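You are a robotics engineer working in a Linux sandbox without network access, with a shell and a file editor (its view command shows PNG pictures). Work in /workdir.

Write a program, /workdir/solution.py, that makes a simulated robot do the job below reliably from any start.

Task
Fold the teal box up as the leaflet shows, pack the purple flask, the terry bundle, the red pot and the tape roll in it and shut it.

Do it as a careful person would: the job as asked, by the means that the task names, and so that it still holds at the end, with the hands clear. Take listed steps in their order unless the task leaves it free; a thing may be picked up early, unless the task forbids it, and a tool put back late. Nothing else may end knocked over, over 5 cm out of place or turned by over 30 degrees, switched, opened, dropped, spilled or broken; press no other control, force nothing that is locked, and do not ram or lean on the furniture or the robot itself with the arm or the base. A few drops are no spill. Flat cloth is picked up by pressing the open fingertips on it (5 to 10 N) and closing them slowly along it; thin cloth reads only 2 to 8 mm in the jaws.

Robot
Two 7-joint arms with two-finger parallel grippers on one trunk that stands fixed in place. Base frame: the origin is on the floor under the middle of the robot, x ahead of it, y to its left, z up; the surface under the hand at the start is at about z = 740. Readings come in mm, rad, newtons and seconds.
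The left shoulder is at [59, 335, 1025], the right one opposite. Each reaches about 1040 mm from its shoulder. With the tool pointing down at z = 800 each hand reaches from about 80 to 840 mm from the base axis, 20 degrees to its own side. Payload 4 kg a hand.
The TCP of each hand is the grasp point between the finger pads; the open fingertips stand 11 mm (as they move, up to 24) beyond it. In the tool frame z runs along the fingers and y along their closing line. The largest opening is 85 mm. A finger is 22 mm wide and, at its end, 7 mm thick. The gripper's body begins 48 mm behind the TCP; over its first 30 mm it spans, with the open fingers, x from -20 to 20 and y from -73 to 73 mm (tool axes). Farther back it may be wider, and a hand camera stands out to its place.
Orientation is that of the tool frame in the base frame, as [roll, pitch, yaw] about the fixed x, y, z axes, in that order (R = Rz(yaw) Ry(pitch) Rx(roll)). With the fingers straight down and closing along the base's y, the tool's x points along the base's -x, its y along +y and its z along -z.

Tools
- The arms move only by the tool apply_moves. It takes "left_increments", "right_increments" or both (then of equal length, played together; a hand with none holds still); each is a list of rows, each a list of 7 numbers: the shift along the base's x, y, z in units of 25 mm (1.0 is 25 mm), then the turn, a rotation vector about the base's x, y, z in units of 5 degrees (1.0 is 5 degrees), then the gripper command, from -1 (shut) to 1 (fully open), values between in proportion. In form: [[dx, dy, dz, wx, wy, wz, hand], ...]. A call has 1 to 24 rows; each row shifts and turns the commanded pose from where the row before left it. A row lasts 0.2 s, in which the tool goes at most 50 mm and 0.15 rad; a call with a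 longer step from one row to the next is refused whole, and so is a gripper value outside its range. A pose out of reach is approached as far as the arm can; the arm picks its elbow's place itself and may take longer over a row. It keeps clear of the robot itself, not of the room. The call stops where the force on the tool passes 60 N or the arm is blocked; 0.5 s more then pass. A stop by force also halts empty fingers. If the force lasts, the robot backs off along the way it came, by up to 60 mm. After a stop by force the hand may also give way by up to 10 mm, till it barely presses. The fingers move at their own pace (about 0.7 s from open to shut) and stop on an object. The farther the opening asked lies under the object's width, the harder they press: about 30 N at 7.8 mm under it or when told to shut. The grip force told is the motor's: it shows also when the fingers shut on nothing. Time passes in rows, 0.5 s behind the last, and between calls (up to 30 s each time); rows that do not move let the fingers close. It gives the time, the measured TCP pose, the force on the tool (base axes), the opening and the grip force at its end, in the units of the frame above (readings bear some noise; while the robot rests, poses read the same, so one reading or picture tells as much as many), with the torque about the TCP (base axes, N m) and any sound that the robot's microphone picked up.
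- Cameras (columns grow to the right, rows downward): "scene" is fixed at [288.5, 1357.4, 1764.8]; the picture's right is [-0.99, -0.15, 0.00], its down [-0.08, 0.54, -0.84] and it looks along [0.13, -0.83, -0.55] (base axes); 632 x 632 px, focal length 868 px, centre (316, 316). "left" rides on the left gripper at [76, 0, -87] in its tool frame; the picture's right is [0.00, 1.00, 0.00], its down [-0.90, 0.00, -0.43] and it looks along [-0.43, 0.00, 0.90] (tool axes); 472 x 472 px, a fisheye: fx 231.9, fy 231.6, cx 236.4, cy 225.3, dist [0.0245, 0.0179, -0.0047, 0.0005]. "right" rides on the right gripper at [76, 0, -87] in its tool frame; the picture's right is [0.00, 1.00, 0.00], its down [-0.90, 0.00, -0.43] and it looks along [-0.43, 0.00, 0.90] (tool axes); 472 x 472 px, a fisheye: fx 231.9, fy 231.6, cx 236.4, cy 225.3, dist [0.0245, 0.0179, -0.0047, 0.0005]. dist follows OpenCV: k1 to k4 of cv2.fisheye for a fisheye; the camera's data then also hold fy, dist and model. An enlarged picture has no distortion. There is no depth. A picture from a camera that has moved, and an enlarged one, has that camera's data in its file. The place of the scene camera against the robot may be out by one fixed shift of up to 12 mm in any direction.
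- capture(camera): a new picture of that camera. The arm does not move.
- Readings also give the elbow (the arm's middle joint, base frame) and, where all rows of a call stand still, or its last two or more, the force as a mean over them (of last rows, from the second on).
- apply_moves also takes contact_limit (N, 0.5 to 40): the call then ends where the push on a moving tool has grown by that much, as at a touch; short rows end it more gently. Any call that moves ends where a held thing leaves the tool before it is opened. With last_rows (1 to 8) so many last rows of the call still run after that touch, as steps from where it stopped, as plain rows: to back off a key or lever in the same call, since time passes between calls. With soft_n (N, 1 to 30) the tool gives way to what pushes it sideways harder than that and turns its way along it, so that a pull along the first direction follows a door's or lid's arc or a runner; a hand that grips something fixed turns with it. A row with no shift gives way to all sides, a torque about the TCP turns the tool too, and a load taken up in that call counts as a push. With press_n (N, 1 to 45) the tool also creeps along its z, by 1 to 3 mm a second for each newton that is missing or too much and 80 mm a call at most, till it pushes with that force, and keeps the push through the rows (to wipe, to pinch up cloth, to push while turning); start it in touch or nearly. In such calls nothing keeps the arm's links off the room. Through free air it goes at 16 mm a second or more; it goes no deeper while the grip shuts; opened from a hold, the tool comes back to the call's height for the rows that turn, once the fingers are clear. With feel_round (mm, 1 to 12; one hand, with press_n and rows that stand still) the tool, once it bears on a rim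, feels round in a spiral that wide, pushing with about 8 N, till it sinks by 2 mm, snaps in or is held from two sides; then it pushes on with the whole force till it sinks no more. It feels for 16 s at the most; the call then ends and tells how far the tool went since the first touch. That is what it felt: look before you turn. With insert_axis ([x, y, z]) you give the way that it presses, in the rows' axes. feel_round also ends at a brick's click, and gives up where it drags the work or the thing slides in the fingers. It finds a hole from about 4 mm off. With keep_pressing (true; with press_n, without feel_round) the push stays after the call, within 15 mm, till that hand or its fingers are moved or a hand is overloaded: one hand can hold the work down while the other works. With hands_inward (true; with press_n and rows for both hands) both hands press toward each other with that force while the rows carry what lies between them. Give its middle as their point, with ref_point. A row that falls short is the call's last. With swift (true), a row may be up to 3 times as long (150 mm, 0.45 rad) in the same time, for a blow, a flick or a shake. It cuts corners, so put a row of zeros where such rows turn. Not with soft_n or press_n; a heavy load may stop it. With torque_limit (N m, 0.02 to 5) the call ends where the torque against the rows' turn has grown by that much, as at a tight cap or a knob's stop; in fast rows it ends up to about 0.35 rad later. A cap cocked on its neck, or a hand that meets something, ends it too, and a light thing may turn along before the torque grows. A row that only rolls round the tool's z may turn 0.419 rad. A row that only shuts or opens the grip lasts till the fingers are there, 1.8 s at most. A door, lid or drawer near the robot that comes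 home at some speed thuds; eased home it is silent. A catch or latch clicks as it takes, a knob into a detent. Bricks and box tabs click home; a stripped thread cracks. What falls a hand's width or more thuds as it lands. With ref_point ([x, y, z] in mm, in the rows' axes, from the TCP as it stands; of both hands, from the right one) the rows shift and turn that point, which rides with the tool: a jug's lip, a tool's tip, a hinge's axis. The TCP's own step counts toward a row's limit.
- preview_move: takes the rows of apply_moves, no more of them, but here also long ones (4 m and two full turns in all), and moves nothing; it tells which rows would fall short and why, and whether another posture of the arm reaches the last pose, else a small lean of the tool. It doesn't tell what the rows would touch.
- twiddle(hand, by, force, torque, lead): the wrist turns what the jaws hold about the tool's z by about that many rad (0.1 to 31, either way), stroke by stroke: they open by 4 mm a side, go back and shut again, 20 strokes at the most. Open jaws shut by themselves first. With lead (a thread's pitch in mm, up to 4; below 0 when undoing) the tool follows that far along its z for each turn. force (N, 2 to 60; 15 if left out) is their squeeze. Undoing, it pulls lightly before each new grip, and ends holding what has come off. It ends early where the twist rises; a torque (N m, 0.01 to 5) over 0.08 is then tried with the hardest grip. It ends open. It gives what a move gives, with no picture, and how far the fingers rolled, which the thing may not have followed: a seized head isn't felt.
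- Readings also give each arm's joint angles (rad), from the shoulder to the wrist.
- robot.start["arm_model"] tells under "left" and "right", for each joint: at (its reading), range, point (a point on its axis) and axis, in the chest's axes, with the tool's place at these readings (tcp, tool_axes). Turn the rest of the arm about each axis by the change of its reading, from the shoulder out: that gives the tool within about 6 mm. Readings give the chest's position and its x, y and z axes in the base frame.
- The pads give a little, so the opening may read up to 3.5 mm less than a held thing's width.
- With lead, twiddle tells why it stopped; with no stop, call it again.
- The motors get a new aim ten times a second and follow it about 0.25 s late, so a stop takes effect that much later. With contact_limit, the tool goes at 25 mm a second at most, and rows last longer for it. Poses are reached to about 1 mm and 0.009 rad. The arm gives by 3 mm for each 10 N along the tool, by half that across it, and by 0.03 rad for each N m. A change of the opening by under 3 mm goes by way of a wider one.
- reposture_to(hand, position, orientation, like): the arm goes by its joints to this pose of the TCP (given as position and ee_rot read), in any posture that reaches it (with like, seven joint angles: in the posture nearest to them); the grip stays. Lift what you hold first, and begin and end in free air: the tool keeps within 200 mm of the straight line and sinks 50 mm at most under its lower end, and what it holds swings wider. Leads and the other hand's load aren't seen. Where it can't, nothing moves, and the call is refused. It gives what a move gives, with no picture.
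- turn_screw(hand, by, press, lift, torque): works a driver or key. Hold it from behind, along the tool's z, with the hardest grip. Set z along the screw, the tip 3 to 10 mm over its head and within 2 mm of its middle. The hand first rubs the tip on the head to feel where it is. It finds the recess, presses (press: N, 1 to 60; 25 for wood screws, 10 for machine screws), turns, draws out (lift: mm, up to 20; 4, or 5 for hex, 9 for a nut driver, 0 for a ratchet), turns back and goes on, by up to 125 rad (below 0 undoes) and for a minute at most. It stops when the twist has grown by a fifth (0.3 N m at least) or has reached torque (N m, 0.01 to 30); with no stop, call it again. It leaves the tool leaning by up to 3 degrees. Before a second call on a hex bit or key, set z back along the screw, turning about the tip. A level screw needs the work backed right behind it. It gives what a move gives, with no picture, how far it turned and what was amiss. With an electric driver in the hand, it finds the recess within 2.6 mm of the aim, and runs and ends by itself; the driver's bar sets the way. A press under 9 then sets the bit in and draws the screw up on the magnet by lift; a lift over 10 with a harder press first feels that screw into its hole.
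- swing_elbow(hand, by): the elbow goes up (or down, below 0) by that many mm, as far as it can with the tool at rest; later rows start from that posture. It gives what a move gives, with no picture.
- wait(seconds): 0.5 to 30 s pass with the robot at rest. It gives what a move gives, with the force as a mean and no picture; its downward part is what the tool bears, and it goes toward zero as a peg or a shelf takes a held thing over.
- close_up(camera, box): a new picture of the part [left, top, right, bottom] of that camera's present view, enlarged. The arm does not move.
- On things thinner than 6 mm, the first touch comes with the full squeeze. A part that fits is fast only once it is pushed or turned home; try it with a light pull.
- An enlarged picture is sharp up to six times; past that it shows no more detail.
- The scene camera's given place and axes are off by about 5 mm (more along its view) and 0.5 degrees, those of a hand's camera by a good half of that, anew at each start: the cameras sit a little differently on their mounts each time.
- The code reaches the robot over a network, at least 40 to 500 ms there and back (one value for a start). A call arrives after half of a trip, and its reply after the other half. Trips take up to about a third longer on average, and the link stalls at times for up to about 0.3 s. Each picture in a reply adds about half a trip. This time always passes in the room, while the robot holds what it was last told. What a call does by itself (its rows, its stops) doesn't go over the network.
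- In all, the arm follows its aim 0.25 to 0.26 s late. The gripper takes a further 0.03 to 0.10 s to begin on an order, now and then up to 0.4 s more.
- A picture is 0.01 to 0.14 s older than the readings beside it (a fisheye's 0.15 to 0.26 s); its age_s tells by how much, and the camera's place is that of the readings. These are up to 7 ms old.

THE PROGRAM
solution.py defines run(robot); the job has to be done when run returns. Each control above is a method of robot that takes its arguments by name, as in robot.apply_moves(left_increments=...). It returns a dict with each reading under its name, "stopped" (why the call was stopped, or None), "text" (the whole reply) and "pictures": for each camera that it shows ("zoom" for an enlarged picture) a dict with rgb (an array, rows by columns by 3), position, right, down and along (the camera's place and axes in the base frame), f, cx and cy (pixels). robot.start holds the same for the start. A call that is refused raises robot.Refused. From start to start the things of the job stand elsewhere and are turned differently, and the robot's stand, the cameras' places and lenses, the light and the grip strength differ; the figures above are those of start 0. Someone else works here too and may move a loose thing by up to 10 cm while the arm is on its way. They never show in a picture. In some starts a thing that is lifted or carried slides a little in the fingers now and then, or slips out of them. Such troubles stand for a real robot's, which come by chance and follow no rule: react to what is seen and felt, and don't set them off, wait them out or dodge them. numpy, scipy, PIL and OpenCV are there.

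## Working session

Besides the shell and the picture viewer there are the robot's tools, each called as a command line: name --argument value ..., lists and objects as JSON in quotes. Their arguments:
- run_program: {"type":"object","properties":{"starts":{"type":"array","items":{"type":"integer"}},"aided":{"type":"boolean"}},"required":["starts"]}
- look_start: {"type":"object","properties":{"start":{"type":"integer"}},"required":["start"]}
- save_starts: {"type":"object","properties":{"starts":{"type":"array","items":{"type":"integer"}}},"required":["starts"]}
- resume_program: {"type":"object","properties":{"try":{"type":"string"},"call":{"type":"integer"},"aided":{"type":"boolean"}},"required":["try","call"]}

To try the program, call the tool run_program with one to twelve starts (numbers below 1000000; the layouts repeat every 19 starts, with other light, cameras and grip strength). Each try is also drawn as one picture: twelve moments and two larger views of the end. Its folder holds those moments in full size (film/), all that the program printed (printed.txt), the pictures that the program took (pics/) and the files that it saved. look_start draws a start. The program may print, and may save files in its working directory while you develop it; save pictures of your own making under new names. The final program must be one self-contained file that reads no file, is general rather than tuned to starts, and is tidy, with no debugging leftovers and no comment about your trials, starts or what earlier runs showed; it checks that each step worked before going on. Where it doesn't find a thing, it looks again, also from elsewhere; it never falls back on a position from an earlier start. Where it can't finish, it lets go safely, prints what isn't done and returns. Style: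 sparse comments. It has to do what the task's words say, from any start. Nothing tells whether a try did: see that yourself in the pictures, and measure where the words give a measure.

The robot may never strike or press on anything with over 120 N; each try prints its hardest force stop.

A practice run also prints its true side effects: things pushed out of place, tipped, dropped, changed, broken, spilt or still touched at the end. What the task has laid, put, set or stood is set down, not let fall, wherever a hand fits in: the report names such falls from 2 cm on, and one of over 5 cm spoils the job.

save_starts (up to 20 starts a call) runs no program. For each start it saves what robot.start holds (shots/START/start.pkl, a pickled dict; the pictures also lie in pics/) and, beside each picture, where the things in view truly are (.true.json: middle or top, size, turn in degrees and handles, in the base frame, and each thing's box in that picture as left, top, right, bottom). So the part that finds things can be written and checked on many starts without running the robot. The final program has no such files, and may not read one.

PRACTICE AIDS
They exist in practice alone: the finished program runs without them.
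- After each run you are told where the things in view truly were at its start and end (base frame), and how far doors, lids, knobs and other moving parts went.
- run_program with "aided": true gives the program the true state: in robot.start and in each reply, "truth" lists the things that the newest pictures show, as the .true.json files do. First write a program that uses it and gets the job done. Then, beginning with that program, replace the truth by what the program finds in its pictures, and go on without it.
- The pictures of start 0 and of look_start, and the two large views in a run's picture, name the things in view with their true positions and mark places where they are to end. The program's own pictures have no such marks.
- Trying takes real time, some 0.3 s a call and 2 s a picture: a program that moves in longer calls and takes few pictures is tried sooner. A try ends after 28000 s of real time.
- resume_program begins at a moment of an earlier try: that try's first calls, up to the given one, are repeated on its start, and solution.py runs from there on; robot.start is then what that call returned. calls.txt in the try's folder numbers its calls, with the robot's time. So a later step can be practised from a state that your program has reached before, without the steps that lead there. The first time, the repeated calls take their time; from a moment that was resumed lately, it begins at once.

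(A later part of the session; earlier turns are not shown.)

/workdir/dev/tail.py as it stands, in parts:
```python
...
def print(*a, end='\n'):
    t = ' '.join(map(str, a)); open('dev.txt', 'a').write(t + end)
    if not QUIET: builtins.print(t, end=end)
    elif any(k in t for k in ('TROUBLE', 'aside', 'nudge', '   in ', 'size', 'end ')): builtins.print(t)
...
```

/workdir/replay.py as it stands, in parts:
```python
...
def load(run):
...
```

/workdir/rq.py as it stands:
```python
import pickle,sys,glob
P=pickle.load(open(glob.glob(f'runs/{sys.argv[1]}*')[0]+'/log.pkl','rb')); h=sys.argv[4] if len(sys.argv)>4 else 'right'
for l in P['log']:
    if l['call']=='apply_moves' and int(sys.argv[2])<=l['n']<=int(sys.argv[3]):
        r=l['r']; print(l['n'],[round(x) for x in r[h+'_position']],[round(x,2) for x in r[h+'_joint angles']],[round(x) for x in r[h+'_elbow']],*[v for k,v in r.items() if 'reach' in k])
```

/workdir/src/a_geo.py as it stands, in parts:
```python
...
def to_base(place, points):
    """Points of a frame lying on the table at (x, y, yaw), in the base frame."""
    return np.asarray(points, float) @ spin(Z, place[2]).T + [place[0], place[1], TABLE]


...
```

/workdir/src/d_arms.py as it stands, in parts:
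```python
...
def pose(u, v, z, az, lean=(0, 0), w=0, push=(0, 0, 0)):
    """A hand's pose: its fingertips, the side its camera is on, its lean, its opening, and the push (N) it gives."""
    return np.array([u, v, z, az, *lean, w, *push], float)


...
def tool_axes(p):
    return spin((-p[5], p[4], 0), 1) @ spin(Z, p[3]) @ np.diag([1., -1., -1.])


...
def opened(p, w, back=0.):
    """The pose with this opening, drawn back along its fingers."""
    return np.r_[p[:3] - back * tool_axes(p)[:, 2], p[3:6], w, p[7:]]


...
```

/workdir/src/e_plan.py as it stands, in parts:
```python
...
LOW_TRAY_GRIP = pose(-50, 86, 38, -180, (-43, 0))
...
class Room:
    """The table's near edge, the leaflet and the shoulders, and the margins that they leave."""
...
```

```bash
cd /workdir; cat dev/tail.py; cat fin.py; cat src/a_geo.py
```

```text
# ---- dev harness
import sys, pickle, time, base64, traceback, zlib
import builtins
def print(*a, end='\n'):
    t = ' '.join(map(str, a)); open('dev.txt', 'a').write(t + end)
    if not QUIET: builtins.print(t, end=end)
    elif any(k in t for k in ('TROUBLE', 'aside', 'nudge', '   in ', 'size', 'end ')): builtins.print(t)
class Proxy:
    def __init__(s, r): s.r = r; s.start = r.start; s.Refused = r.Refused; s.n = N0; s.T = {}; s.log = []; s.new = {}; s.t = 0
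    def __getattr__(s, k):
        f = getattr(s.r, k)
        def g(**kw):
            r = f(**kw); s.n += 1; s.t = r.get('t', s.t)
            T = {t['name'].replace('teal box ', ''): t for t in r.get('truth', []) or []}
            if k == 'capture': s.T.update(T); s.new.update(T)
            s.log.append(dict(n=s.n, call=k, truth=T if k == 'capture' else None, r={a: b for a, b in r.items() if a not in ('pictures', 'truth')}, cam=kw.get('camera')))
            if 'left the tool' in str(r.get('stopped')): print('   LEFT', s.n)
            if r.get('heard'): print('   heard', r['heard'], 'call', s.n)
            return r
        return g
def fmt(v, d=1): return '[' + ' '.join(f'{x:.{d}f}' for x in v) + ']'
SHORT = {'left side': ('side', 1), 'right side': ('side', -1), 'left lid wing': ('wing', 1), 'right lid wing': ('wing', -1), 'lid flap': 'flap', 'back wall': 'back', 'lid': 'lid', 'front wall': 'front', 'wall top': 'top', 'inner wall': 'inner',
         'left front ear': ('ear', 1, 1), 'right front ear': ('ear', -1, 1), 'left back ear': ('ear', 1, -1), 'right back ear': ('ear', -1, -1)}
def nm(k): return k if isinstance(k, str) else k[0][0] + ''.join('+' if x > 0 else '-' for x in k[1:])
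def true_place(T):
    PIV = {'left side': (84, 0), 'right side': (-84, 0), 'front wall': (0, 89), 'back wall': (0, -89)}
    t = T.get('teal box')
    if not t: return None
    A = [(0, 0)] + [p for n, p in PIV.items() if n in T]; B = [t['centre'][:2]] + [T[n]['pivot'][:2] for n in PIV if n in T]
    A = np.array(A, float); B = np.array(B, float); a = (A - A.mean(0)) @ [1, 1j]; c = (B - B.mean(0)) @ [1, 1j]
    th = np.degrees(np.angle((c * a.conj()).sum() + 8000 * np.exp(1j * np.radians(t['yaw'] % 360 - 180))))
    return np.r_[B.mean(0) - spin(Z, th)[:2, :2] @ A.mean(0), th]
class Dev(Job):
    seen = {}
    def look(s, *hands):
        s.robot.new = {} if len(hands) and not getattr(s, 'inloc', 0) == 2 else s.robot.new
        if getattr(s, 'inloc', 0): s.inloc = 2
        v = super().look(*hands)
        for l in s.robot.log[-len(hands):] if hands else []: l['state'] = dict(place=s.place, folds=dict(s.folds), step=getattr(s, 'title', ''))
        return v
    def report(s, tag=''):
        T = s.robot.new; p = true_place(T); o = ''
        for n, t in sorted(T.items()):
            if 'now' in t and abs(t['now'] - s.seen.get(n, 0)) > 1.8: s.seen[n] = t['now']; o += f" {nm(SHORT[n])}={t['now']:.0f}"
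        if p is not None:
            e = s.place - p
            if np.abs(e[:2]).max() > 1.4 or abs(e[2]) > .7 or T['teal box']['tilt'] > 1: o += f" ERR{fmt(e)} tilt{T['teal box']['tilt']}"
        if o or tag: print(f'   @{s.robot.n}{tag}{o}')
    def locate(s, *hands, **kw):
        s.inloc = 1
        try: v = super().locate(*hands, **kw)
        finally: s.inloc = 0
        s.report(''.join(f' est {nm(k)}={s.folds[k]:.0f}' for k in kw.get('shapes', [{}])[0] if k not in ('top', 'inner'))); return v
    def peek(s, tag, *hands):
        s.look(*hands); s.report(' ' + tag + ' ' + ' '.join(f'{h[0]}{fmt(s.arms.where(h, s.place)[:3])}F{fmt(s.arms.force(h, s.place))}w{s.arms.opening(h)}' for h in hands))
    def move(s, **kw):
        r = super().move(**kw)
        if TRACE and any(k in getattr(s, 'title', '') for k in TSTEP.split(',')):
            s.robot.new = {}
            for c in TRACE.split(','): s.robot.capture(camera=c)
            s.report(' L%d ' % sys._getframe(1).f_lineno + ' '.join(f'{h[0]}{fmt(s.arms.where(h, s.place)[:3])}F{fmt(s.arms.force(h, s.place), 0)}w{s.arms.opening(h)}' for h in HANDS if h in kw))
        return r
    def drag(s, goal):
        p = s.place.copy(); super().drag(goal); print('   drag', fmt(goal - p, 0), 'got', fmt(s.place - p, 0), 'at', fmt(s.place, 0))
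    def lift_edge(s, h, c, grip, *a):
        n = len(s.robot.log); F = s.arms.force('left' if h == 'right' else 'right')[2]
        try: return super().lift_edge(h, c, grip, *a)
        finally:
          if h == 'left' or np.linalg.norm(s.robot.log[-2]['r'][h + '_ft_force']) < 4: print(f'   hold {F:.0f} grip {grip:.0f}', *(fmt(np.array(l['r'][h + '_ft_force']) @ spin(Z, s.place[2]), 0) for l in [l for l in s.robot.log[n:] if l['call'] == 'apply_moves'][1:-1]))
    def check_packed(s):
        try: super().check_packed()
        finally:
            T = s.robot.new; p = true_place(T)
            if p is not None and (s.upset or len(s.packed) == 4): print('   in', *(n[:3] + fmt(from_base(p, T[n]['centre']), 0) for n in SLOTS if n in T and abs(from_base(p, T[n]['centre'])[:2]).max() < 85))
    def put_aside(s, name, *a): print('   aside', name, '@', s.robot.n); super().put_aside(name, *a)
    def nudge(s, *a): print('   nudge @', s.robot.n); super().nudge(*a)
    def size_up(s, name):
        spot, lift, pitch = r = super().size_up(name); t = s.robot.T.get(name)
        if t: print('   size', name[:3], fmt(from_base(s.place, t['centre']), 0), f"tilt {t['tilt']} est pitch {pitch:.0f} err", fmt(np.r_[spot[:2], TABLE + lift + THINGS[name][2] / 2] - t['centre'], 0), f"yaw {(spot[2] - t['yaw'] + 90) % 180 - 90:.0f}" * (THINGS[name][0] > 60), f'gap {s.best_grip(name, *r)[1]:.0f}')
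        return r
    def state(s):
        a = s.arms
        return dict(cameras={h: c.__dict__ for h, c in s.cameras.items()}, place=s.place, room=s.room and s.room.__dict__, folds=s.folds, things=s.things, holding=s.holding, aim=a.aim, model=a.model, shoulder=a.shoulder, clicks=a.clicks, seen=s.seen,
                    more={k: v for k, v in s.__dict__.items() if k not in ('robot', 'arms', 'cameras', 'room', 'holding')})
    def mark(s, title):
        MARKS[title] = (s.robot.n, pickle.dumps(s.state()))
        pickle.dump(dict(log=s.robot.log, marks=MARKS), open('log.pkl', 'wb'))
MARKS = {}
def restore(robot):
    d = pickle.loads(zlib.decompress(base64.b64decode(STATE))); j = Dev.__new__(Dev); j.robot = robot; a = j.arms = Arms.__new__(Arms)
    a.robot = robot; a.stuck = set(); a.now = robot.r.start if 'left_position' in robot.r.start else robot.wait(seconds=.5)
    a.aim, a.model, a.shoulder, a.clicks = d['aim'], d['model'], d['shoulder'], d['clicks']; j.cameras = {}
    for h, c in d['cameras'].items(): j.cameras[h] = Camera.__new__(Camera); j.cameras[h].__dict__ = c
    j.room = Room(**d['room']); j.place, j.folds, j.things, j.seen = d['place'], d['folds'], d['things'], d['seen']
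    j.carrying = False; j.packed = []; j.upset = []; j.__dict__.update(d.get('more', {}))
    j.holding = {h: next((q for q in (BACK_HOLD, FRONT_HOLD, FRONT.holder, TRAY_GRIP) if (q == p).all()), p) for h, p in d['holding'].items()}
    return j
def run(robot):
    robot = Proxy(robot); job = restore(robot) if STATE else Dev(robot); on = not STATE
    try:
        if 'experiment' in globals(): return experiment(job)
        for title, step, args in job.steps():
            on = on or title == FIRST
            if not on: continue
            job.mark(title); job.title = title
            if title == LAST: return
            print(f'{title.replace("fold the ", "")} @{robot.n}', end='')
            for attempt in range(TRIES):
                try: step(*args, min(attempt, 4)); break
                except Trouble as e:
                    print('  TROUBLE', title, str(e)[:150], '@', robot.n, traceback.extract_tb(e.__traceback__)[1].name, [f.lineno for f in traceback.extract_tb(e.__traceback__)[1:4]]); job.back_off()
            else: return
            if title == 'look round': job.robot.new = job.robot.T; job.report(f' {fmt(job.place)} edge {job.room.edge} leaf {fmt(job.room.leaflet[0], 0)} {job.room.leaflet[1]} {job.room.leaflet[2]:.0f} things {len(job.things)} ' + ' '.join(fmt(c.error) for c in job.cameras.values()))
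    except Exception: traceback.print_exc()
    finally: job.mark('end'); print('end', robot.n, robot.t)
import glob,re,py_compile
parts=[open(f).read().strip('\n') for f in sorted(glob.glob('/workdir/src/[a-g]_*.py'))]
s='\n\n\n'.join(parts)+'\n'
s=re.sub(r'\n{4,}','\n\n\n',s)
open('/workdir/solution.py','w').write(s); py_compile.compile('/workdir/solution.py',doraise=True); print(len(s.split('\n')),'lines')
"""Fold the teal mailer box, pack four things in it and shut it.

Lengths are in mm and angles in degrees. The box frame has u across the blank
(away from the robot), v toward the front wall and z up from the table.
"""
import re
from collections import namedtuple
from contextlib import suppress
from itertools import product

import cv2
import numpy as np
from scipy.optimize import least_squares
from scipy.spatial.transform import Rotation

TABLE = 740.
Z = np.array([0., 0., 1.])
HANDS = ('left', 'right')


class Trouble(Exception):
    """A step did not go as it should."""


def ray(angle):
    return np.array([np.cos(np.radians(angle)), np.sin(np.radians(angle))])


def spin(axis, angle):
    return cv2.Rodrigues(np.asarray(axis, float) * np.radians(angle))[0]


def to_base(place, points):
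    """Points of a frame lying on the table at (x, y, yaw), in the base frame."""
    return np.asarray(points, float) @ spin(Z, place[2]).T + [place[0], place[1], TABLE]


def from_base(place, points):
    return (np.asarray(points, float) - [place[0], place[1], TABLE]) @ spin(Z, place[2])


def along(corners, step):
    """Points round a closed outline, at most `step` apart."""
    corners = np.array(corners, float)
    return np.vstack([np.linspace(a, b, int(np.linalg.norm(b - a) // step) + 1, endpoint=False)
                      for a, b in zip(corners, np.roll(corners, -1, 0))])


def tip_length(w):
    """How far the fingertips stand beyond the TCP at this opening."""
    return np.sqrt(57.5 ** 2 - (w / 2 - 5.7) ** 2) - 33


def blank_panels():
    """name: (parent, point on the hinge, direction away from it, outline), as the blank lies flat."""
    def both(half):
        return half + [(-u, v) for u, v in half[::-1]]

    panels = {
        'base': (None, (0, 0), (0, 1), both([(84, -89), (84, 89)])),
        'front': ('base', (0, 89), (0, 1), both([(84, 89), (84, 140.3)])),
        'top': ('front', (0, 140.3), (0, 1), both([(80.5, 140.3), (80.5, 147)])),
        'inner': ('top', (0, 147), (0, 1), both([(80.5, 147), (78, 195), (62, 195), (60, 198), (32, 198), (30, 195)])),
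        'back': ('base', (0, -89), (0, -1), both([(84, -140), (84, -89)])),
        'lid': ('back', (0, -140), (0, -1), both([(79.5, -308), (79.5, -140)])),
        'flap': ('lid', (0, -308), (0, -1), both([(63, -351), (75, -308)])),
    }
    wing = [(79.5, -146.5), (86.5, -147.5), (96.5, -154.5), (109.5, -171.5), (122, -192), (122, -285), (79.5, -302)]
    ear = [(86.5, 86), (133.2, 86), (133.2, 126), (123, 145), (86.5, 145)]
    for su in (-1, 1):
        side = [(84, -86), (135, -86), (135, 86), (84, 86)]
        panels['side', su] = ('base', (84 * su, 0), (su, 0), np.multiply(side, (su, 1)))
        panels['wing', su] = ('lid', (79.5 * su, 0), (su, 0), np.multiply(wing, (su, 1)))
        for sv in (-1, 1):
            panels['ear', su, sv] = (('side', su), (0, 86 * sv), (0, sv), np.multiply(ear, (su, sv)))
    return {name: (parent, np.r_[hinge, 1.5], np.r_[out, 0.], np.insert(along(outline, 7), 2, 1.5, axis=1))
            for name, (parent, hinge, out, outline) in panels.items()}


PANELS = blank_panels()


def panel_frames(place, folds):
    frames = {None: (spin(Z, place[2]), np.array([place[0], place[1], TABLE]))}
    for name, (parent, hinge, out, _) in PANELS.items():
        turn, shift = frames[parent]
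        fold = spin((out[1], -out[0], 0), folds.get(name, 0.))
        frames[name] = (turn @ fold, shift + turn @ (hinge - fold @ hinge))
    return frames


def card_points(place, folds, every=1):
    frames = panel_frames(place, folds)
    return np.vstack([panel[3][::every] @ frames[name][0].T + frames[name][1] for name, panel in PANELS.items()])


def thing_shapes():
    """name: (length, width, height, convex parts), with the origin under the place to grip."""
    def block(x0, x1, half, z0, z1, bevel):
        return np.array([(x + sx * bevel * (k != 0), sy * (half - bevel * (k != 1)), z + sz * bevel * (k != 2))
                         for x, sx in ((x0, 1), (x1, -1)) for sy in (-1, 1) for z, sz in ((z0, 1), (z1, -1))
                         for k in range(3)])

    def drum(radius, height):
        return np.array([(*radius * ray(a), z) for a in range(0, 360, 20) for z in (0, height)])

    return {
        'purple flask': (88, 36, 26, [block(-36, 34, 18, 0, 26, 3), block(34, 52, 10, 3, 23, 3)]),
        'terry bundle': (80, 36, 28, [block(-40, 40, 18, 0, 28, 6)]),
        'red pot': (43, 43, 24, [drum(21.5, 24)]),
        'tape roll': (50, 50, 19, [drum(25, 19)]),
    }


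THINGS = thing_shapes()
```

```bash
cd /workdir; cat src/b_see.py src/c_room.py
```

```text
# ---------------------------------------------------------------- seeing

def chroma(rgb):
    logs = np.log(rgb + 6)
    return logs[..., 0] - logs[..., 1], logs[..., 1] - logs[..., 2]


class Camera:
    """What is learnt about a hand's camera: the error of its mount and the colour it gives the table."""

    def __init__(self, picture):
        self.error = np.zeros(6)
        rgb = cv2.blur(picture['rgb'].astype(np.float32), (5, 5))
        red, yellow = chroma(rgb)
        wood = (red + yellow > .25) & (yellow < .6) & (red > 0) & (rgb[..., 1] > 45)
        self.wood = np.median(red[wood]), np.median(yellow[wood])


class View:
    """A hand camera's picture, with its colours measured against the table's."""

    def __init__(self, camera, picture, opening):
        self.error, self.picture = camera.error, picture
        self.axes = np.array([picture[k] for k in ('right', 'down', 'along')], float)
        rgb = cv2.GaussianBlur(picture['rgb'].astype(np.float32), (0, 0), .7)
        self.light = rgb.mean(2)
        self.red, self.yellow = np.array(chroma(rgb)) - np.reshape(camera.wood, (2, 1, 1))
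        self.light[self.fingers(opening)] = 0
        self.teal = (self.red < -.55) & (self.yellow > -.4) & (self.light > 15)
        self.table = (np.hypot(self.red, self.yellow) < .14) & (self.light > 22)
        # Zero on wood and on dark things alike, so that half its height marks the card's edge.
        self.card = rgb[..., 1] - rgb[..., 0] * np.exp(-camera.wood[0])
        self.votes = cv2.resize(self.teal.astype(np.float32) - self.table, None, fx=.5, fy=.5,
                                interpolation=cv2.INTER_AREA)

    @property
    def eye(self):
        return self.picture['position'] + self.error[:3] @ self.axes

    def project(self, points):
        c = self.picture
        d = (points - self.eye) @ self.axes.T @ spin(self.error[3:], 1)
        r = np.hypot(d[..., 0], d[..., 1]) + 1e-9
        t = np.minimum(np.arctan2(r, d[..., 2]), 1.6)
        t = t * np.polyval([*c['dist'][::-1], 1], t * t)
        return d[..., :2] * (t / r)[..., None] * (c['f'], c['fy']) + (c['cx'] - .5, c['cy'] - .5)

    @staticmethod
    def sample(image, pixels):
        pixels = pixels.astype(np.float32)
        return cv2.remap(image.astype(np.float32), pixels[..., 0], pixels[..., 1], cv2.INTER_LINEAR)

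    def paint(self, outlines, scale=1.):
        mask = np.zeros(np.int32(np.multiply(self.light.shape, scale)), np.uint8)
        for outline in outlines:
            cv2.fillPoly(mask, [np.int32(((outline + .5) * scale - .5) * 16)], 1, shift=4)
        return mask

    def fingers(self, opening):
        """The pixels that the camera's own gripper covers."""
        y, z = opening / 2, tip_length(opening)
        finger = [(9, y, z - 3), (9, y + 7, z - 3), (9, y + 14, z - 40), (9, y, z - 40)]
        links = [(14, y, z - 48), (8, y + 14, z - 38), (8, y + 26, z - 48), (8, 68, -72), (20, 68, -85), (38, 0, -78), (20, 0, -64)]
        mount = np.array([(0, 1, 0), (-.9, 0, -.43), (-.43, 0, .9)]).T @ self.axes
        outlines = []
        for part, side in product((finger, links), (-1, 1)):
            points = np.vstack([along(part, 10) * (face, side, 1) for face in (-1, 1)]) - (76, 0, -87)
            outlines.append(cv2.convexHull(np.float32(self.project(self.eye + points @ mount)))[:, 0])
        return cv2.dilate(self.paint(outlines), np.ones((7, 7))) > 0

    def faces(self, frames):
        """The outline of the face that each panel turns to the camera, flat and in the picture."""
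        flat, placed = {}, []
        for name, (_, hinge, _, outline) in PANELS.items():
            turn, shift = frames[name]
            flat[name] = outline + 1.5 * Z * np.sign((self.eye - turn @ hinge - shift) @ turn[:, 2])
            placed.append(flat[name] @ turn.T + shift)
        ends = np.cumsum([len(p) for p in placed])[:-1]
        return flat, np.split(self.project(np.vstack(placed)), ends)

    def agreement(self, frames):
        """Teal less wood inside the box's silhouette."""
        return float((self.paint(self.faces(frames)[1], .5) * self.votes).sum())

    def rim(self, points):
        """How plainly a brown cut edge runs through these points, with teal on both sides of it."""
        line = self.project(points)
        run = line[-1] - line[0]
        across = line[:, None] + np.arange(-8, 9)[:, None] * run[::-1] * (1, -1) / np.linalg.norm(run)
        red = self.sample(self.red, across).mean(0)
        return red[7:10].max() - max(red[:4].mean(), red[-4:].mean())

    def edges(self, frames, reach):
        """Where the silhouette is found along its normals: (panel, points, pixels, normals)."""
        flat, outlines = self.faces(frames)
        mask = self.paint(outlines)
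        steps = np.arange(-reach - 3, reach + 7.1, .5)
        found = []
        for (name, points), line in zip(flat.items(), outlines):
            ahead = np.roll(line, -1, 0)
            middle, run = (line + ahead) / 2, ahead - line
            normal = run[:, ::-1] * (1, -1) / (np.linalg.norm(run, axis=1)[:, None] + 1e-9)
            normal *= np.sign(cv2.contourArea(line.astype(np.float32), True))
            clear = self.sample(mask, middle[:, None] + normal[:, None] * np.array([[2.5], [6.]])).max(1) < .1
            across = middle[:, None] + normal[:, None] * steps[:, None]
            teal, table, card = (self.sample(image, across) for image in (self.teal, self.table, self.card))
            hits = []
            for i in np.flatnonzero(clear):
                ends = [k for k in np.flatnonzero((teal[i, :-1] > .5) & (teal[i, 1:] <= .5))
                        if 6 <= k < len(steps) - 14 and teal[i, k - 6:k].min() > .5
                        and table[i, k + 4:k + 14].mean() > .5]
                if ends:
                    k = min(ends, key=lambda k: abs(steps[k]))
                    level = card[i, k - 6:k + 7] / card[i, k - 6:k - 3].mean()
                    offset = steps[k - 6] - .25 + .5 * np.clip(2 * level - .5, 0, 1).sum()
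                    hits.append((i, offset))
            if hits:
                i, offset = np.array(hits).T
                i = i.astype(int)
                found.append((name, (points + np.roll(points, -1, 0))[i] / 2,
                              middle[i] + normal[i] * offset[:, None], normal[i]))
        return found


def climb(score, start, step, rounds=4):
    """Pattern search for the highest score, halving the steps each round."""
    best, top = np.array(start, float), score(start)
    moves = np.diag(step)[np.nonzero(step)]
    moves = np.vstack([moves, -moves])
    for _ in range(rounds):
        for _ in range(12):
            scores = [score(best + m) for m in moves]
            if max(scores) <= top:
                break
            best, top = best + moves[np.argmax(scores)], max(scores)
        moves = moves / 2
    return best, top


def search_box(views, folds, round_about, span):
    def score(place):
        frames = panel_frames(place, folds)
        return sum(view.agreement(frames) for view in views)

    grid = np.stack(np.meshgrid(*(np.linspace(-s, s, 5) for s in span)), -1).reshape(-1, 3) + round_about
    seeds = sorted(grid, key=score)[-3:]
    return max((climb(score, seed, (24, 24, 8)) for seed in seeds), key=lambda found: found[1])[0]


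def fit_box(views, place, folds, loose=(), errors=()):
    """Fit the box's place, its `loose` folds and the camera `errors` (in place) to the silhouettes.

    Returns the place, the folds, the place's standard deviations and the number of edge points that agree.
    """
    def unpack(x):
        for error, value in zip(errors, x[3 + len(loose):].reshape(-1, 6)):
            error[:] = value
        return panel_frames(x[:3], {**folds, **dict(zip(loose, x[3:]))})

    def misses(x, edges):
        frames = unpack(x)
        out = [np.zeros(0)]
        for view, found in zip(views, edges):
            if found:
                points = np.vstack([p @ frames[name][0].T + frames[name][1] for name, p, _, _ in found])
                pixels, normals = (np.vstack([f[k] for f in found]) for k in (2, 3))
                out.append(((view.project(points) - pixels) * normals).sum(1))
        return np.concatenate(out)

    prior = np.r_[place, [folds.get(name, 0.) for name in loose], np.zeros(6 * len(errors))]
    slack = np.r_[10, 10, 5, [8] * len(loose), [2, 2, 2, .25, .25, .25] * len(errors)]
    x = np.r_[prior[:3 + len(loose)], np.ravel(errors)]
    for reach in (12, 7, 4, 3, 3):
        edges = [view.edges(unpack(x), reach) for view in views]
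        weight = 1 / np.hypot(1, misses(x, edges) * 5 / reach)
        fit = least_squares(lambda x: np.r_[misses(x, edges) * weight, (x - prior) / slack], x, max_nfev=4)
        x = fit.x
    spread = np.sqrt(np.diag(np.linalg.inv(fit.jac.T @ fit.jac))[:3])
    return x[:3], {**folds, **dict(zip(loose, x[3:]))}, spread, int((abs(misses(x, edges)) < 1.2).sum())




def ear_angle(view, place, folds, su, sv):
    """The angle of an ear that stands over the blank, or 0 if its rim isn't seen there."""
    def plainness(angle):
        turn, shift = panel_frames(place, {**folds, ('ear', su, sv): angle})['ear', su, sv]
        return view.rim(np.linspace((133.2 * su, 102 * sv, 1.5), (133.2 * su, 126 * sv, 1.5), 24) @ turn.T + shift)

    angle = max(range(30, 140, 4), key=plainness)
    return float(angle) if plainness(angle) > .25 else 0.
GRID = np.stack(np.meshgrid(np.arange(120., 1000., 3.), np.arange(-720., 680., 3.), [TABLE], indexing='ij'), -1)[:, :, 0]


def from_above(view, image, height=0.):
    return view.sample(image, view.project(GRID + height * Z))


def thing_colour(view, name):
    """The pixels of a thing's own colour, and the least share of its silhouette that they fill."""
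    red, yellow = view.red, view.yellow
    colour, share = {
        'purple flask': ((yellow < -.45) & (red > -.2), .15),
        'terry bundle': ((yellow < -.39) & (red < -.7), .25),
        'red pot': ((red > .2) & (yellow > -.3) & (yellow < .4), .07),
        'tape roll': ((yellow > .22) & (red < .2), .3),
    }[name]
    return colour & (view.light > 30), share


class Sighting:
    """Fits a thing's shape to pictures. A lie is (x, y, yaw, lift off the table, pitch, roll)."""

    def __init__(self, views, name):
        self.views = views
        self.length, self.width, self.height, self.parts = THINGS[name]
        self.colours, (self.share, *_) = zip(*(thing_colour(view, name) for view in views))
        self.votes = [np.select([colour, view.table | view.teal, view.light > 110], [1., -1., .3]).astype(np.float32)
                      for view, colour in zip(views, self.colours)]

    def masks(self, lie):
        x, y, yaw, lift, pitch, roll = lie
        turn, middle = spin(Z, yaw) @ spin((0, 1, 0), pitch) @ spin((1, 0, 0), roll), self.height / 2 * Z
        parts = [(part - middle) @ turn.T + middle + (x, y, TABLE + lift) for part in self.parts]
        return [view.paint([cv2.convexHull(np.float32(view.project(part)))[:, 0] for part in parts])
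                for view in self.views]

    def score(self, lie):
        return sum(cv2.sumElems(cv2.copyTo(vote, mask))[0] for mask, vote in zip(self.masks(lie), self.votes))

    def peak(self, lift):
        seen = sum(from_above(view, colour, lift + self.height / 2) for view, colour in zip(self.views, self.colours))
        return GRID.reshape(-1, 3)[cv2.GaussianBlur(seen, (0, 0), self.length / 9).argmax(), :2]

    def best(self, seeds, step, expected=False):
        """The lie that fits best, or None if the thing isn't plainly seen there."""
        lie = max((climb(self.score, seed, step, 2) for seed in seeds), key=lambda found: found[1])[0]
        lie = climb(self.score, lie, np.divide(step, 4), 3)[0]
        for mask, colour, vote in zip(self.masks(lie), self.colours, self.votes):
            inside = mask > 0
            if inside.sum() > 100 and (vote[inside] < 0).mean() < .36:
                # Glare can wash out a colour; where the thing is expected, its outline is enough.
                if colour[inside].mean() > self.share or expected and (vote[inside] > 0).mean() > .7:
                    return lie
        return None

    def flat(self, floor=0., near=None):
        """The (x, y, yaw) of a thing that lies flat, or None."""
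        x, y = self.peak(floor) if near is None else near[:2]
        seeds = [(x, y, yaw, floor, 0, 0) for yaw in (range(0, 360, 45) if self.length > self.width else [0])]
        lie = self.best(seeds, (8, 8, 16, 0, 0, 0), near is not None)
        return None if lie is None else lie[:3]

    def anyhow(self):
        """The lie of a thing that may lean or rest on something, or None."""
        seeds = []
        for lift in (3, 18, 33, 48):
            x, y = self.peak(lift)
            turns = product(range(0, 360, 30), range(-60, 61, 30), (0, 90) if self.length > self.width else (0,))
            seeds += sorted(((x, y, yaw, lift, pitch, roll) for yaw, pitch, roll in turns), key=self.score)[-3:]
        lie = self.best(seeds, (8, 8, 16, 8, 16, 30 * (self.length > self.width)))
        # A wall that hides part of a flat thing can make it seem to lean.
        spot = None if lie is None else self.flat(2, lie)
        if spot is not None and self.score((*spot, 2, 0, 0)) > .9 * self.score(lie):
            return np.r_[spot, 2, 0, 0]
        return lie


def find_table_edge(views, beyond):
    """The x at which the smooth table gives way to the floor, coming from x = `beyond` toward the robot."""
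    rough, count = 0., 0.
    for view in views:
        plain = (np.hypot(view.red, view.yellow) < .22) & (view.light > 12)
        plain = cv2.erode(from_above(view, plain), np.ones((5, 5))) > .9
        look = from_above(view, np.log(view.light + 1) - view.red - view.yellow)
        rough = rough + (plain * (abs(np.gradient(look, axis=0)) > .035)).sum(1)
        count = count + plain.sum(1)
    xs = GRID[:, 0, 0]
    edges = xs[(xs < beyond) & (count > 100) & (rough > .35 * count)]
    return edges.max() - 5 if len(edges) else None


def find_leaflet(views, beyond):
    """The leaflet's foot as (middle, direction away from the robot, half its length), or None."""
    paper = sum(from_above(view, (view.red + view.yellow < -.2) & (view.red > -.4)
                           & (view.light > .8 * np.median(view.light[view.table])), 3) for view in views) > .5
    paper &= GRID[..., 0] > beyond
    paper = cv2.morphologyEx(paper.astype(np.uint8), cv2.MORPH_OPEN, np.ones((3, 3)))
    _, labels, stats, _ = cv2.connectedComponentsWithStats(paper)
    paper = (paper > 0) & (stats[labels, cv2.CC_STAT_AREA] > 600)
    columns = np.flatnonzero(paper.any(0))
    front = GRID[paper.argmax(0)[columns], columns, :2]
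    front = front[(front[:, 0] < 880) & (front[:, 1] < 330)]
    if len(front) < 40:
        return None
    lines = [(angle, depth) for angle in np.arange(-30, 30.5, .5) for depth in (front @ ray(angle))[::4]]
    angle, depth = max(lines, key=lambda line: (abs(front @ ray(line[0]) - line[1]) < 3).sum())
    run = front[abs(front @ ray(angle) - depth) < 4] @ ray(angle + 90)
    if len(run) < 40:
        return None
    half = max(np.ptp(run) / 2, 420 - np.ptp(run) / 2)
    return depth * ray(angle) + (run.max() + run.min()) / 2 * ray(angle + 90), angle, half
```

```bash
cd /workdir; cat > t20.py <<'E'
from replay import *
import glob,pickle,os
np.set_printoptions(precision=0,suppress=True,linewidth=160)
sh={'left':np.array([59,335,1025.]),'right':np.array([59,-335,1025.])}
R=Room(200,(np.array([900,0]),0,210),sh)
P=[LOW_TRAY_GRIP,opened(LOW_TRAY_GRIP,32,70),pose(-81,156,81,-180,(-43,0)),pose(-40,170,90,-90,(0,15))]
for d in sorted(glob.glob('runs/0[3-9]*')):
    if not os.path.exists(d+'/log.pkl'): continue
    M=pickle.load(open(d+'/log.pkl','rb'))['marks']
    if 'shut the lid' not in M: continue
    s=pickle.loads(M['shut the lid'][1]); p=s['place']
    t=open(d+'/printed.txt').read()
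    o=''
    for q in P:
        w=to_base(p,q[:3]-333*tool_axes(q)[:,2]); o+=f' | w{w} L{np.linalg.norm(w-sh["left"]):.0f}'
    print(d[5:],p,'edge',s['room']['edge'],o,'FAIL' if 'TROUBLE shut' in t else '')
E
python3 t20.py | awk '!s[$2 $3 $4]++'
```

```text
037_start8 [498. -91.  -1.] edge 346.0  | w[ 222.   -2. 1022.] L374 | w[ 174.   -1. 1073.] L359 | w[ 192.   68. 1065.] L300 | w[ 461.  165. 1152.] L454 
038_start5 [ 380. -231.    7.] edge 247.0  | w[  94. -182. 1022.] L518 | w[  47. -188. 1073.] L526 | w[  55. -117. 1065.] L453 | w[ 307.   18. 1152.] L422 
039_start19 [442. -61.   4.] edge 298.0  | w[ 159.    6. 1022.] L344 | w[ 112.    2. 1073.] L340 | w[ 123.   73. 1065.] L272 | w[ 384.  192. 1152.] L377 
041_start20 [421. -57.   8.] edge 298.0  | w[ 134.  -12. 1022.] L355 | w[  87.  -19. 1073.] L358 | w[  93.   53. 1065.] L287 | w[ 344.  190. 1152.] L344 
042_start22 [481. -91.  -8.] edge 349.0  | w[ 219.   33. 1022.] L341 | w[ 171.   40. 1073.] L319 | w[ 198.  107. 1065.] L270 | w[ 477.  168. 1152.] L468 
042_start23 [ 507. -132.   -4.] edge 250.0  | w[ 236.  -29. 1022.] L404 | w[ 188.  -26. 1073.] L386 | w[ 209.   43. 1065.] L331 | w[ 483.  127. 1152.] L489 
042_start32 [ 458. -183.   -4.] edge 199.0  | w[ 187.  -78. 1022.] L432 | w[ 140.  -75. 1073.] L420 | w[ 161.   -6. 1065.] L358 | w[ 436.   76. 1152.] L474 
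044_start15 [ 464. -109.   -0.] edge 349.0  | w[ 188.  -21. 1022.] L378 | w[ 140.  -20. 1073.] L367 | w[ 157.   50. 1065.] L304 | w[ 426.  148. 1152.] L431 
044_start17 [474. -19.  -8.] edge 250.0  | w[ 210.  104. 1022.] L276 | w[ 163.  110. 1073.] L252 | w[ 189.  177. 1065.] L208 | w[ 468.  241. 1152.] L439 
048_start32 [ 397. -114.   -4.] edge 199.0  | w[ 126.   -9. 1022.] L351 | w[  79.   -6. 1073.] L345 | w[ 100.   63. 1065.] L278 | w[ 375.  144. 1152.] L390 
050_start11 [ 413. -143.   -8.] edge 298.0  | w[ 150.  -20. 1022.] L367 | w[ 102.  -14. 1073.] L355 | w[ 129.   53. 1065.] L293 | w[ 408.  116. 1152.] L431 
050_start12 [ 421. -145.   -8.] edge 298.0  | w[ 158.  -21. 1022.] L370 | w[ 111.  -15. 1073.] L357 | w[ 137.   52. 1065.] L296 | w[ 417.  114. 1152.] L439 
050_start18 [ 419. -130.   -7.] edge 298.0  | w[ 154.  -11. 1022.] L359 | w[ 107.   -5. 1073.] L347 | w[ 132.   62. 1065.] L285 | w[ 411.  129. 1152.] L427 
050_start21 [430. -76.  -4.] edge 298.0  | w[ 160.   30. 1022.] L321 | w[ 112.   33. 1073.] L310 | w[ 134.  102. 1065.] L248 | w[ 409.  183. 1152.] L402 
050_start28 [473. -77.  -7.] edge 349.0  | w[ 210.   44. 1022.] L328 | w[ 162.   50. 1073.] L307 | w[ 188.  117. 1065.] L256 | w[ 467.  182. 1152.] L453 
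050_start29 [ 375. -129.   -4.] edge 250.0  | w[ 103.  -26. 1022.] L363 | w[  56.  -23. 1073.] L361 | w[  77.   46. 1065.] L292 | w[ 351.  129. 1152.] L379 
051_start11 [408. -91.  -4.] edge 298.0  | w[ 138.   15. 1022.] L330 | w[  90.   18. 1073.] L322 | w[ 112.   87. 1065.] L257 | w[ 387.  167. 1152.] L389 
051_start12 [ 416. -126.   -7.] edge 298.0  | w[ 152.   -5. 1022.] L352 | w[ 105.    1. 1073.] L340 | w[ 131.   69. 1065.] L279 | w[ 409.  133. 1152.] L424 
051_start14 [412. -93.  -4.] edge 298.0  | w[ 141.   11. 1022.] L334 | w[  93.   15. 1073.] L326 | w[ 115.   83. 1065.] L261 | w[ 389.  166. 1152.] L392 
051_start16 [412. -91.  -3.] edge 298.0  | w[ 140.   10. 1022.] L335 | w[  92.   13. 1073.] L327 | w[ 113.   82. 1065.] L262 | w[ 386.  167. 1152.] L389 
051_start17 [ 366. -193.   -8.] edge 250.0  | w[ 103.  -70. 1022.] L408 | w[  56.  -64. 1073.] L401 | w[  82.    3. 1065.] L335 | w[ 361.   66. 1152.] L424 
051_start25 [ 371. -159.   -8.] edge 250.0  | w[ 108.  -37. 1022.] L375 | w[  60.  -31. 1073.] L369 | w[  86.   36. 1065.] L302 | w[ 365.  101. 1152.] L406 
051_start26 [ 333. -246.  -16.] edge 199.0  | w[  90.  -88. 1022.] L424 | w[  44.  -75. 1073.] L413 | w[  79.  -12. 1065.] L350 | w[ 365.   11. 1152.] L463 
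059_start300 [461. -42.  -4.] edge 346.0  | w[ 190.   64. 1022.] L301 | w[ 143.   67. 1073.] L284 | w[ 165.  136. 1065.] L229 | w[ 439.  217. 1152.] L418 FAIL
059_start301 [ 420. -130.   -7.] edge 298.0  | w[ 156.  -10. 1022.] L358 | w[ 109.   -3. 1073.] L345 | w[ 134.   64. 1065.] L284 | w[ 413.  129. 1152.] L429 
059_start302 [ 364. -194.   -8.] edge 250.0  | w[ 101.  -72. 1022.] L409 | w[  53.  -66. 1073.] L404 | w[  79.    1. 1065.] L337 | w[ 358.   66. 1152.] L422 
059_start303 [ 418. -125.   -8.] edge 298.0  | w[ 155.   -1. 1022.] L350 | w[ 108.    5. 1073.] L337 | w[ 134.   72. 1065.] L276 | w[ 413.  135. 1152.] L426 
059_start306 [429. -76.  -4.] edge 298.0  | w[ 159.   29. 1022.] L322 | w[ 111.   32. 1073.] L311 | w[ 133.  101. 1065.] L249 | w[ 407.  183. 1152.] L400 
059_start311 [ 317. -163.    1.] edge 199.0  | w[  38.  -82. 1022.] L417 | w[  -9.  -83. 1073.] L426 | w[   6.  -12. 1065.] L354 | w[ 272.   93. 1152.] L347 FAIL
059_start313 [466. -76.  -8.] edge 349.0  | w[ 203.   46. 1022.] L323 | w[ 156.   53. 1073.] L302 | w[ 182.  120. 1065.] L251 | w[ 461.  183. 1152.] L448 
059_start314 [ 366. -192.   -8.] edge 250.0  | w[ 103.  -69. 1022.] L406 | w[  56.  -62. 1073.] L400 | w[  82.    5. 1065.] L333 | w[ 361.   68. 1152.] L423 
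```

```bash
cd /workdir; cat runs/059_start314/printed.txt | head; python3 rq.py 059_start314 160 175 right; grep -l "out of reach" runs/05*/printed.txt; grep -h TROUBLE runs/05[0129]*/printed.txt | cut -c1-110 | sed 's/@.*//' | sort | uniq -c
```

```text
  TROUBLE fold the front wall right hand out of reach, approached as far as the arm can @ 173 fold_front [1130, 1108, 898]
   in pur[-34 25 16] ter[36 -38 17] red[-24 -55 15] tap[27 38 12]
end 367 861.1
160 [480, -49, 768] [0.16, 0.79, -0.25, 1.96, -1.01, 0.31, -1.06] [355, -288, 1324]
161 [480, -49, 768] [0.16, 0.79, -0.25, 1.96, -1.01, 0.31, -1.06] [355, -288, 1324]
162 [480, -49, 768] [0.16, 0.79, -0.25, 1.96, -1.01, 0.31, -1.06] [355, -288, 1324]
163 [479, -48, 769] [0.15, 0.79, -0.26, 1.96, -1.01, 0.31, -1.06] [357, -291, 1322]
164 [479, -48, 769] [0.15, 0.79, -0.26, 1.96, -1.01, 0.3, -1.06] [358, -291, 1322]
165 [481, -49, 782] [0.22, 0.75, -0.16, 1.93, -0.95, 0.4, -1.16] [342, -273, 1332]
166 [479, -50, 861] [0.32, 0.56, -0.01, 1.9, -0.81, 0.6, -1.38] [273, -263, 1379]
167 [432, 50, 862] [1.25, 0.69, 0.57, 1.62, -0.24, 0.81, -2.36] [152, -74, 1348]
168 [431, 51, 839] [1.23, 0.72, 0.52, 1.64, -0.23, 0.74, -2.38] [160, -68, 1337]
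169 [432, 50, 828] [1.22, 0.73, 0.51, 1.65, -0.24, 0.72, -2.37] [164, -66, 1336]
170 [432, 50, 818] [1.22, 0.74, 0.51, 1.69, -0.26, 0.65, -2.37] [164, -64, 1334]
171 [432, 49, 818] [1.22, 0.74, 0.51, 1.69, -0.26, 0.65, -2.37] [166, -64, 1336]
172 [432, 50, 832] [1.22, 0.73, 0.52, 1.65, -0.24, 0.72, -2.37] [160, -66, 1340]
173 [432, 50, 871] [1.24, 0.67, 0.55, 1.61, -0.22, 0.82, -2.38] [152, -82, 1351] row 2 (row 2: the arm would meet the other arm; short by 4.0 mm and 0.0 rad)
174 [432, 50, 870] [1.24, 0.67, 0.55, 1.61, -0.22, 0.82, -2.38] [152, -82, 1351]
175 [432, 50, 870] [1.24, 0.67, 0.55, 1.61, -0.22, 0.82, -2.38] [152, -82, 1351]
runs/050_start11/printed.txt
runs/050_start12/printed.txt
runs/050_start26/printed.txt
runs/057_start14/printed.txt
runs/059_start300/printed.txt
runs/059_start311/printed.txt
runs/059_start314/printed.txt
      1   TROUBLE fold the front wall right hand out of reach, approached as far as the arm can 
      1   TROUBLE pack the terry bundle the terry bundle is not between the fingers 
      5   TROUBLE right hand out of reach, approached as far as the arm can 
     10   TROUBLE shut the lid left hand out of reach, approached as far as the arm can 
      1   TROUBLE the red pot has slipped out of the fingers 
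      1 pack the tape roll 
```

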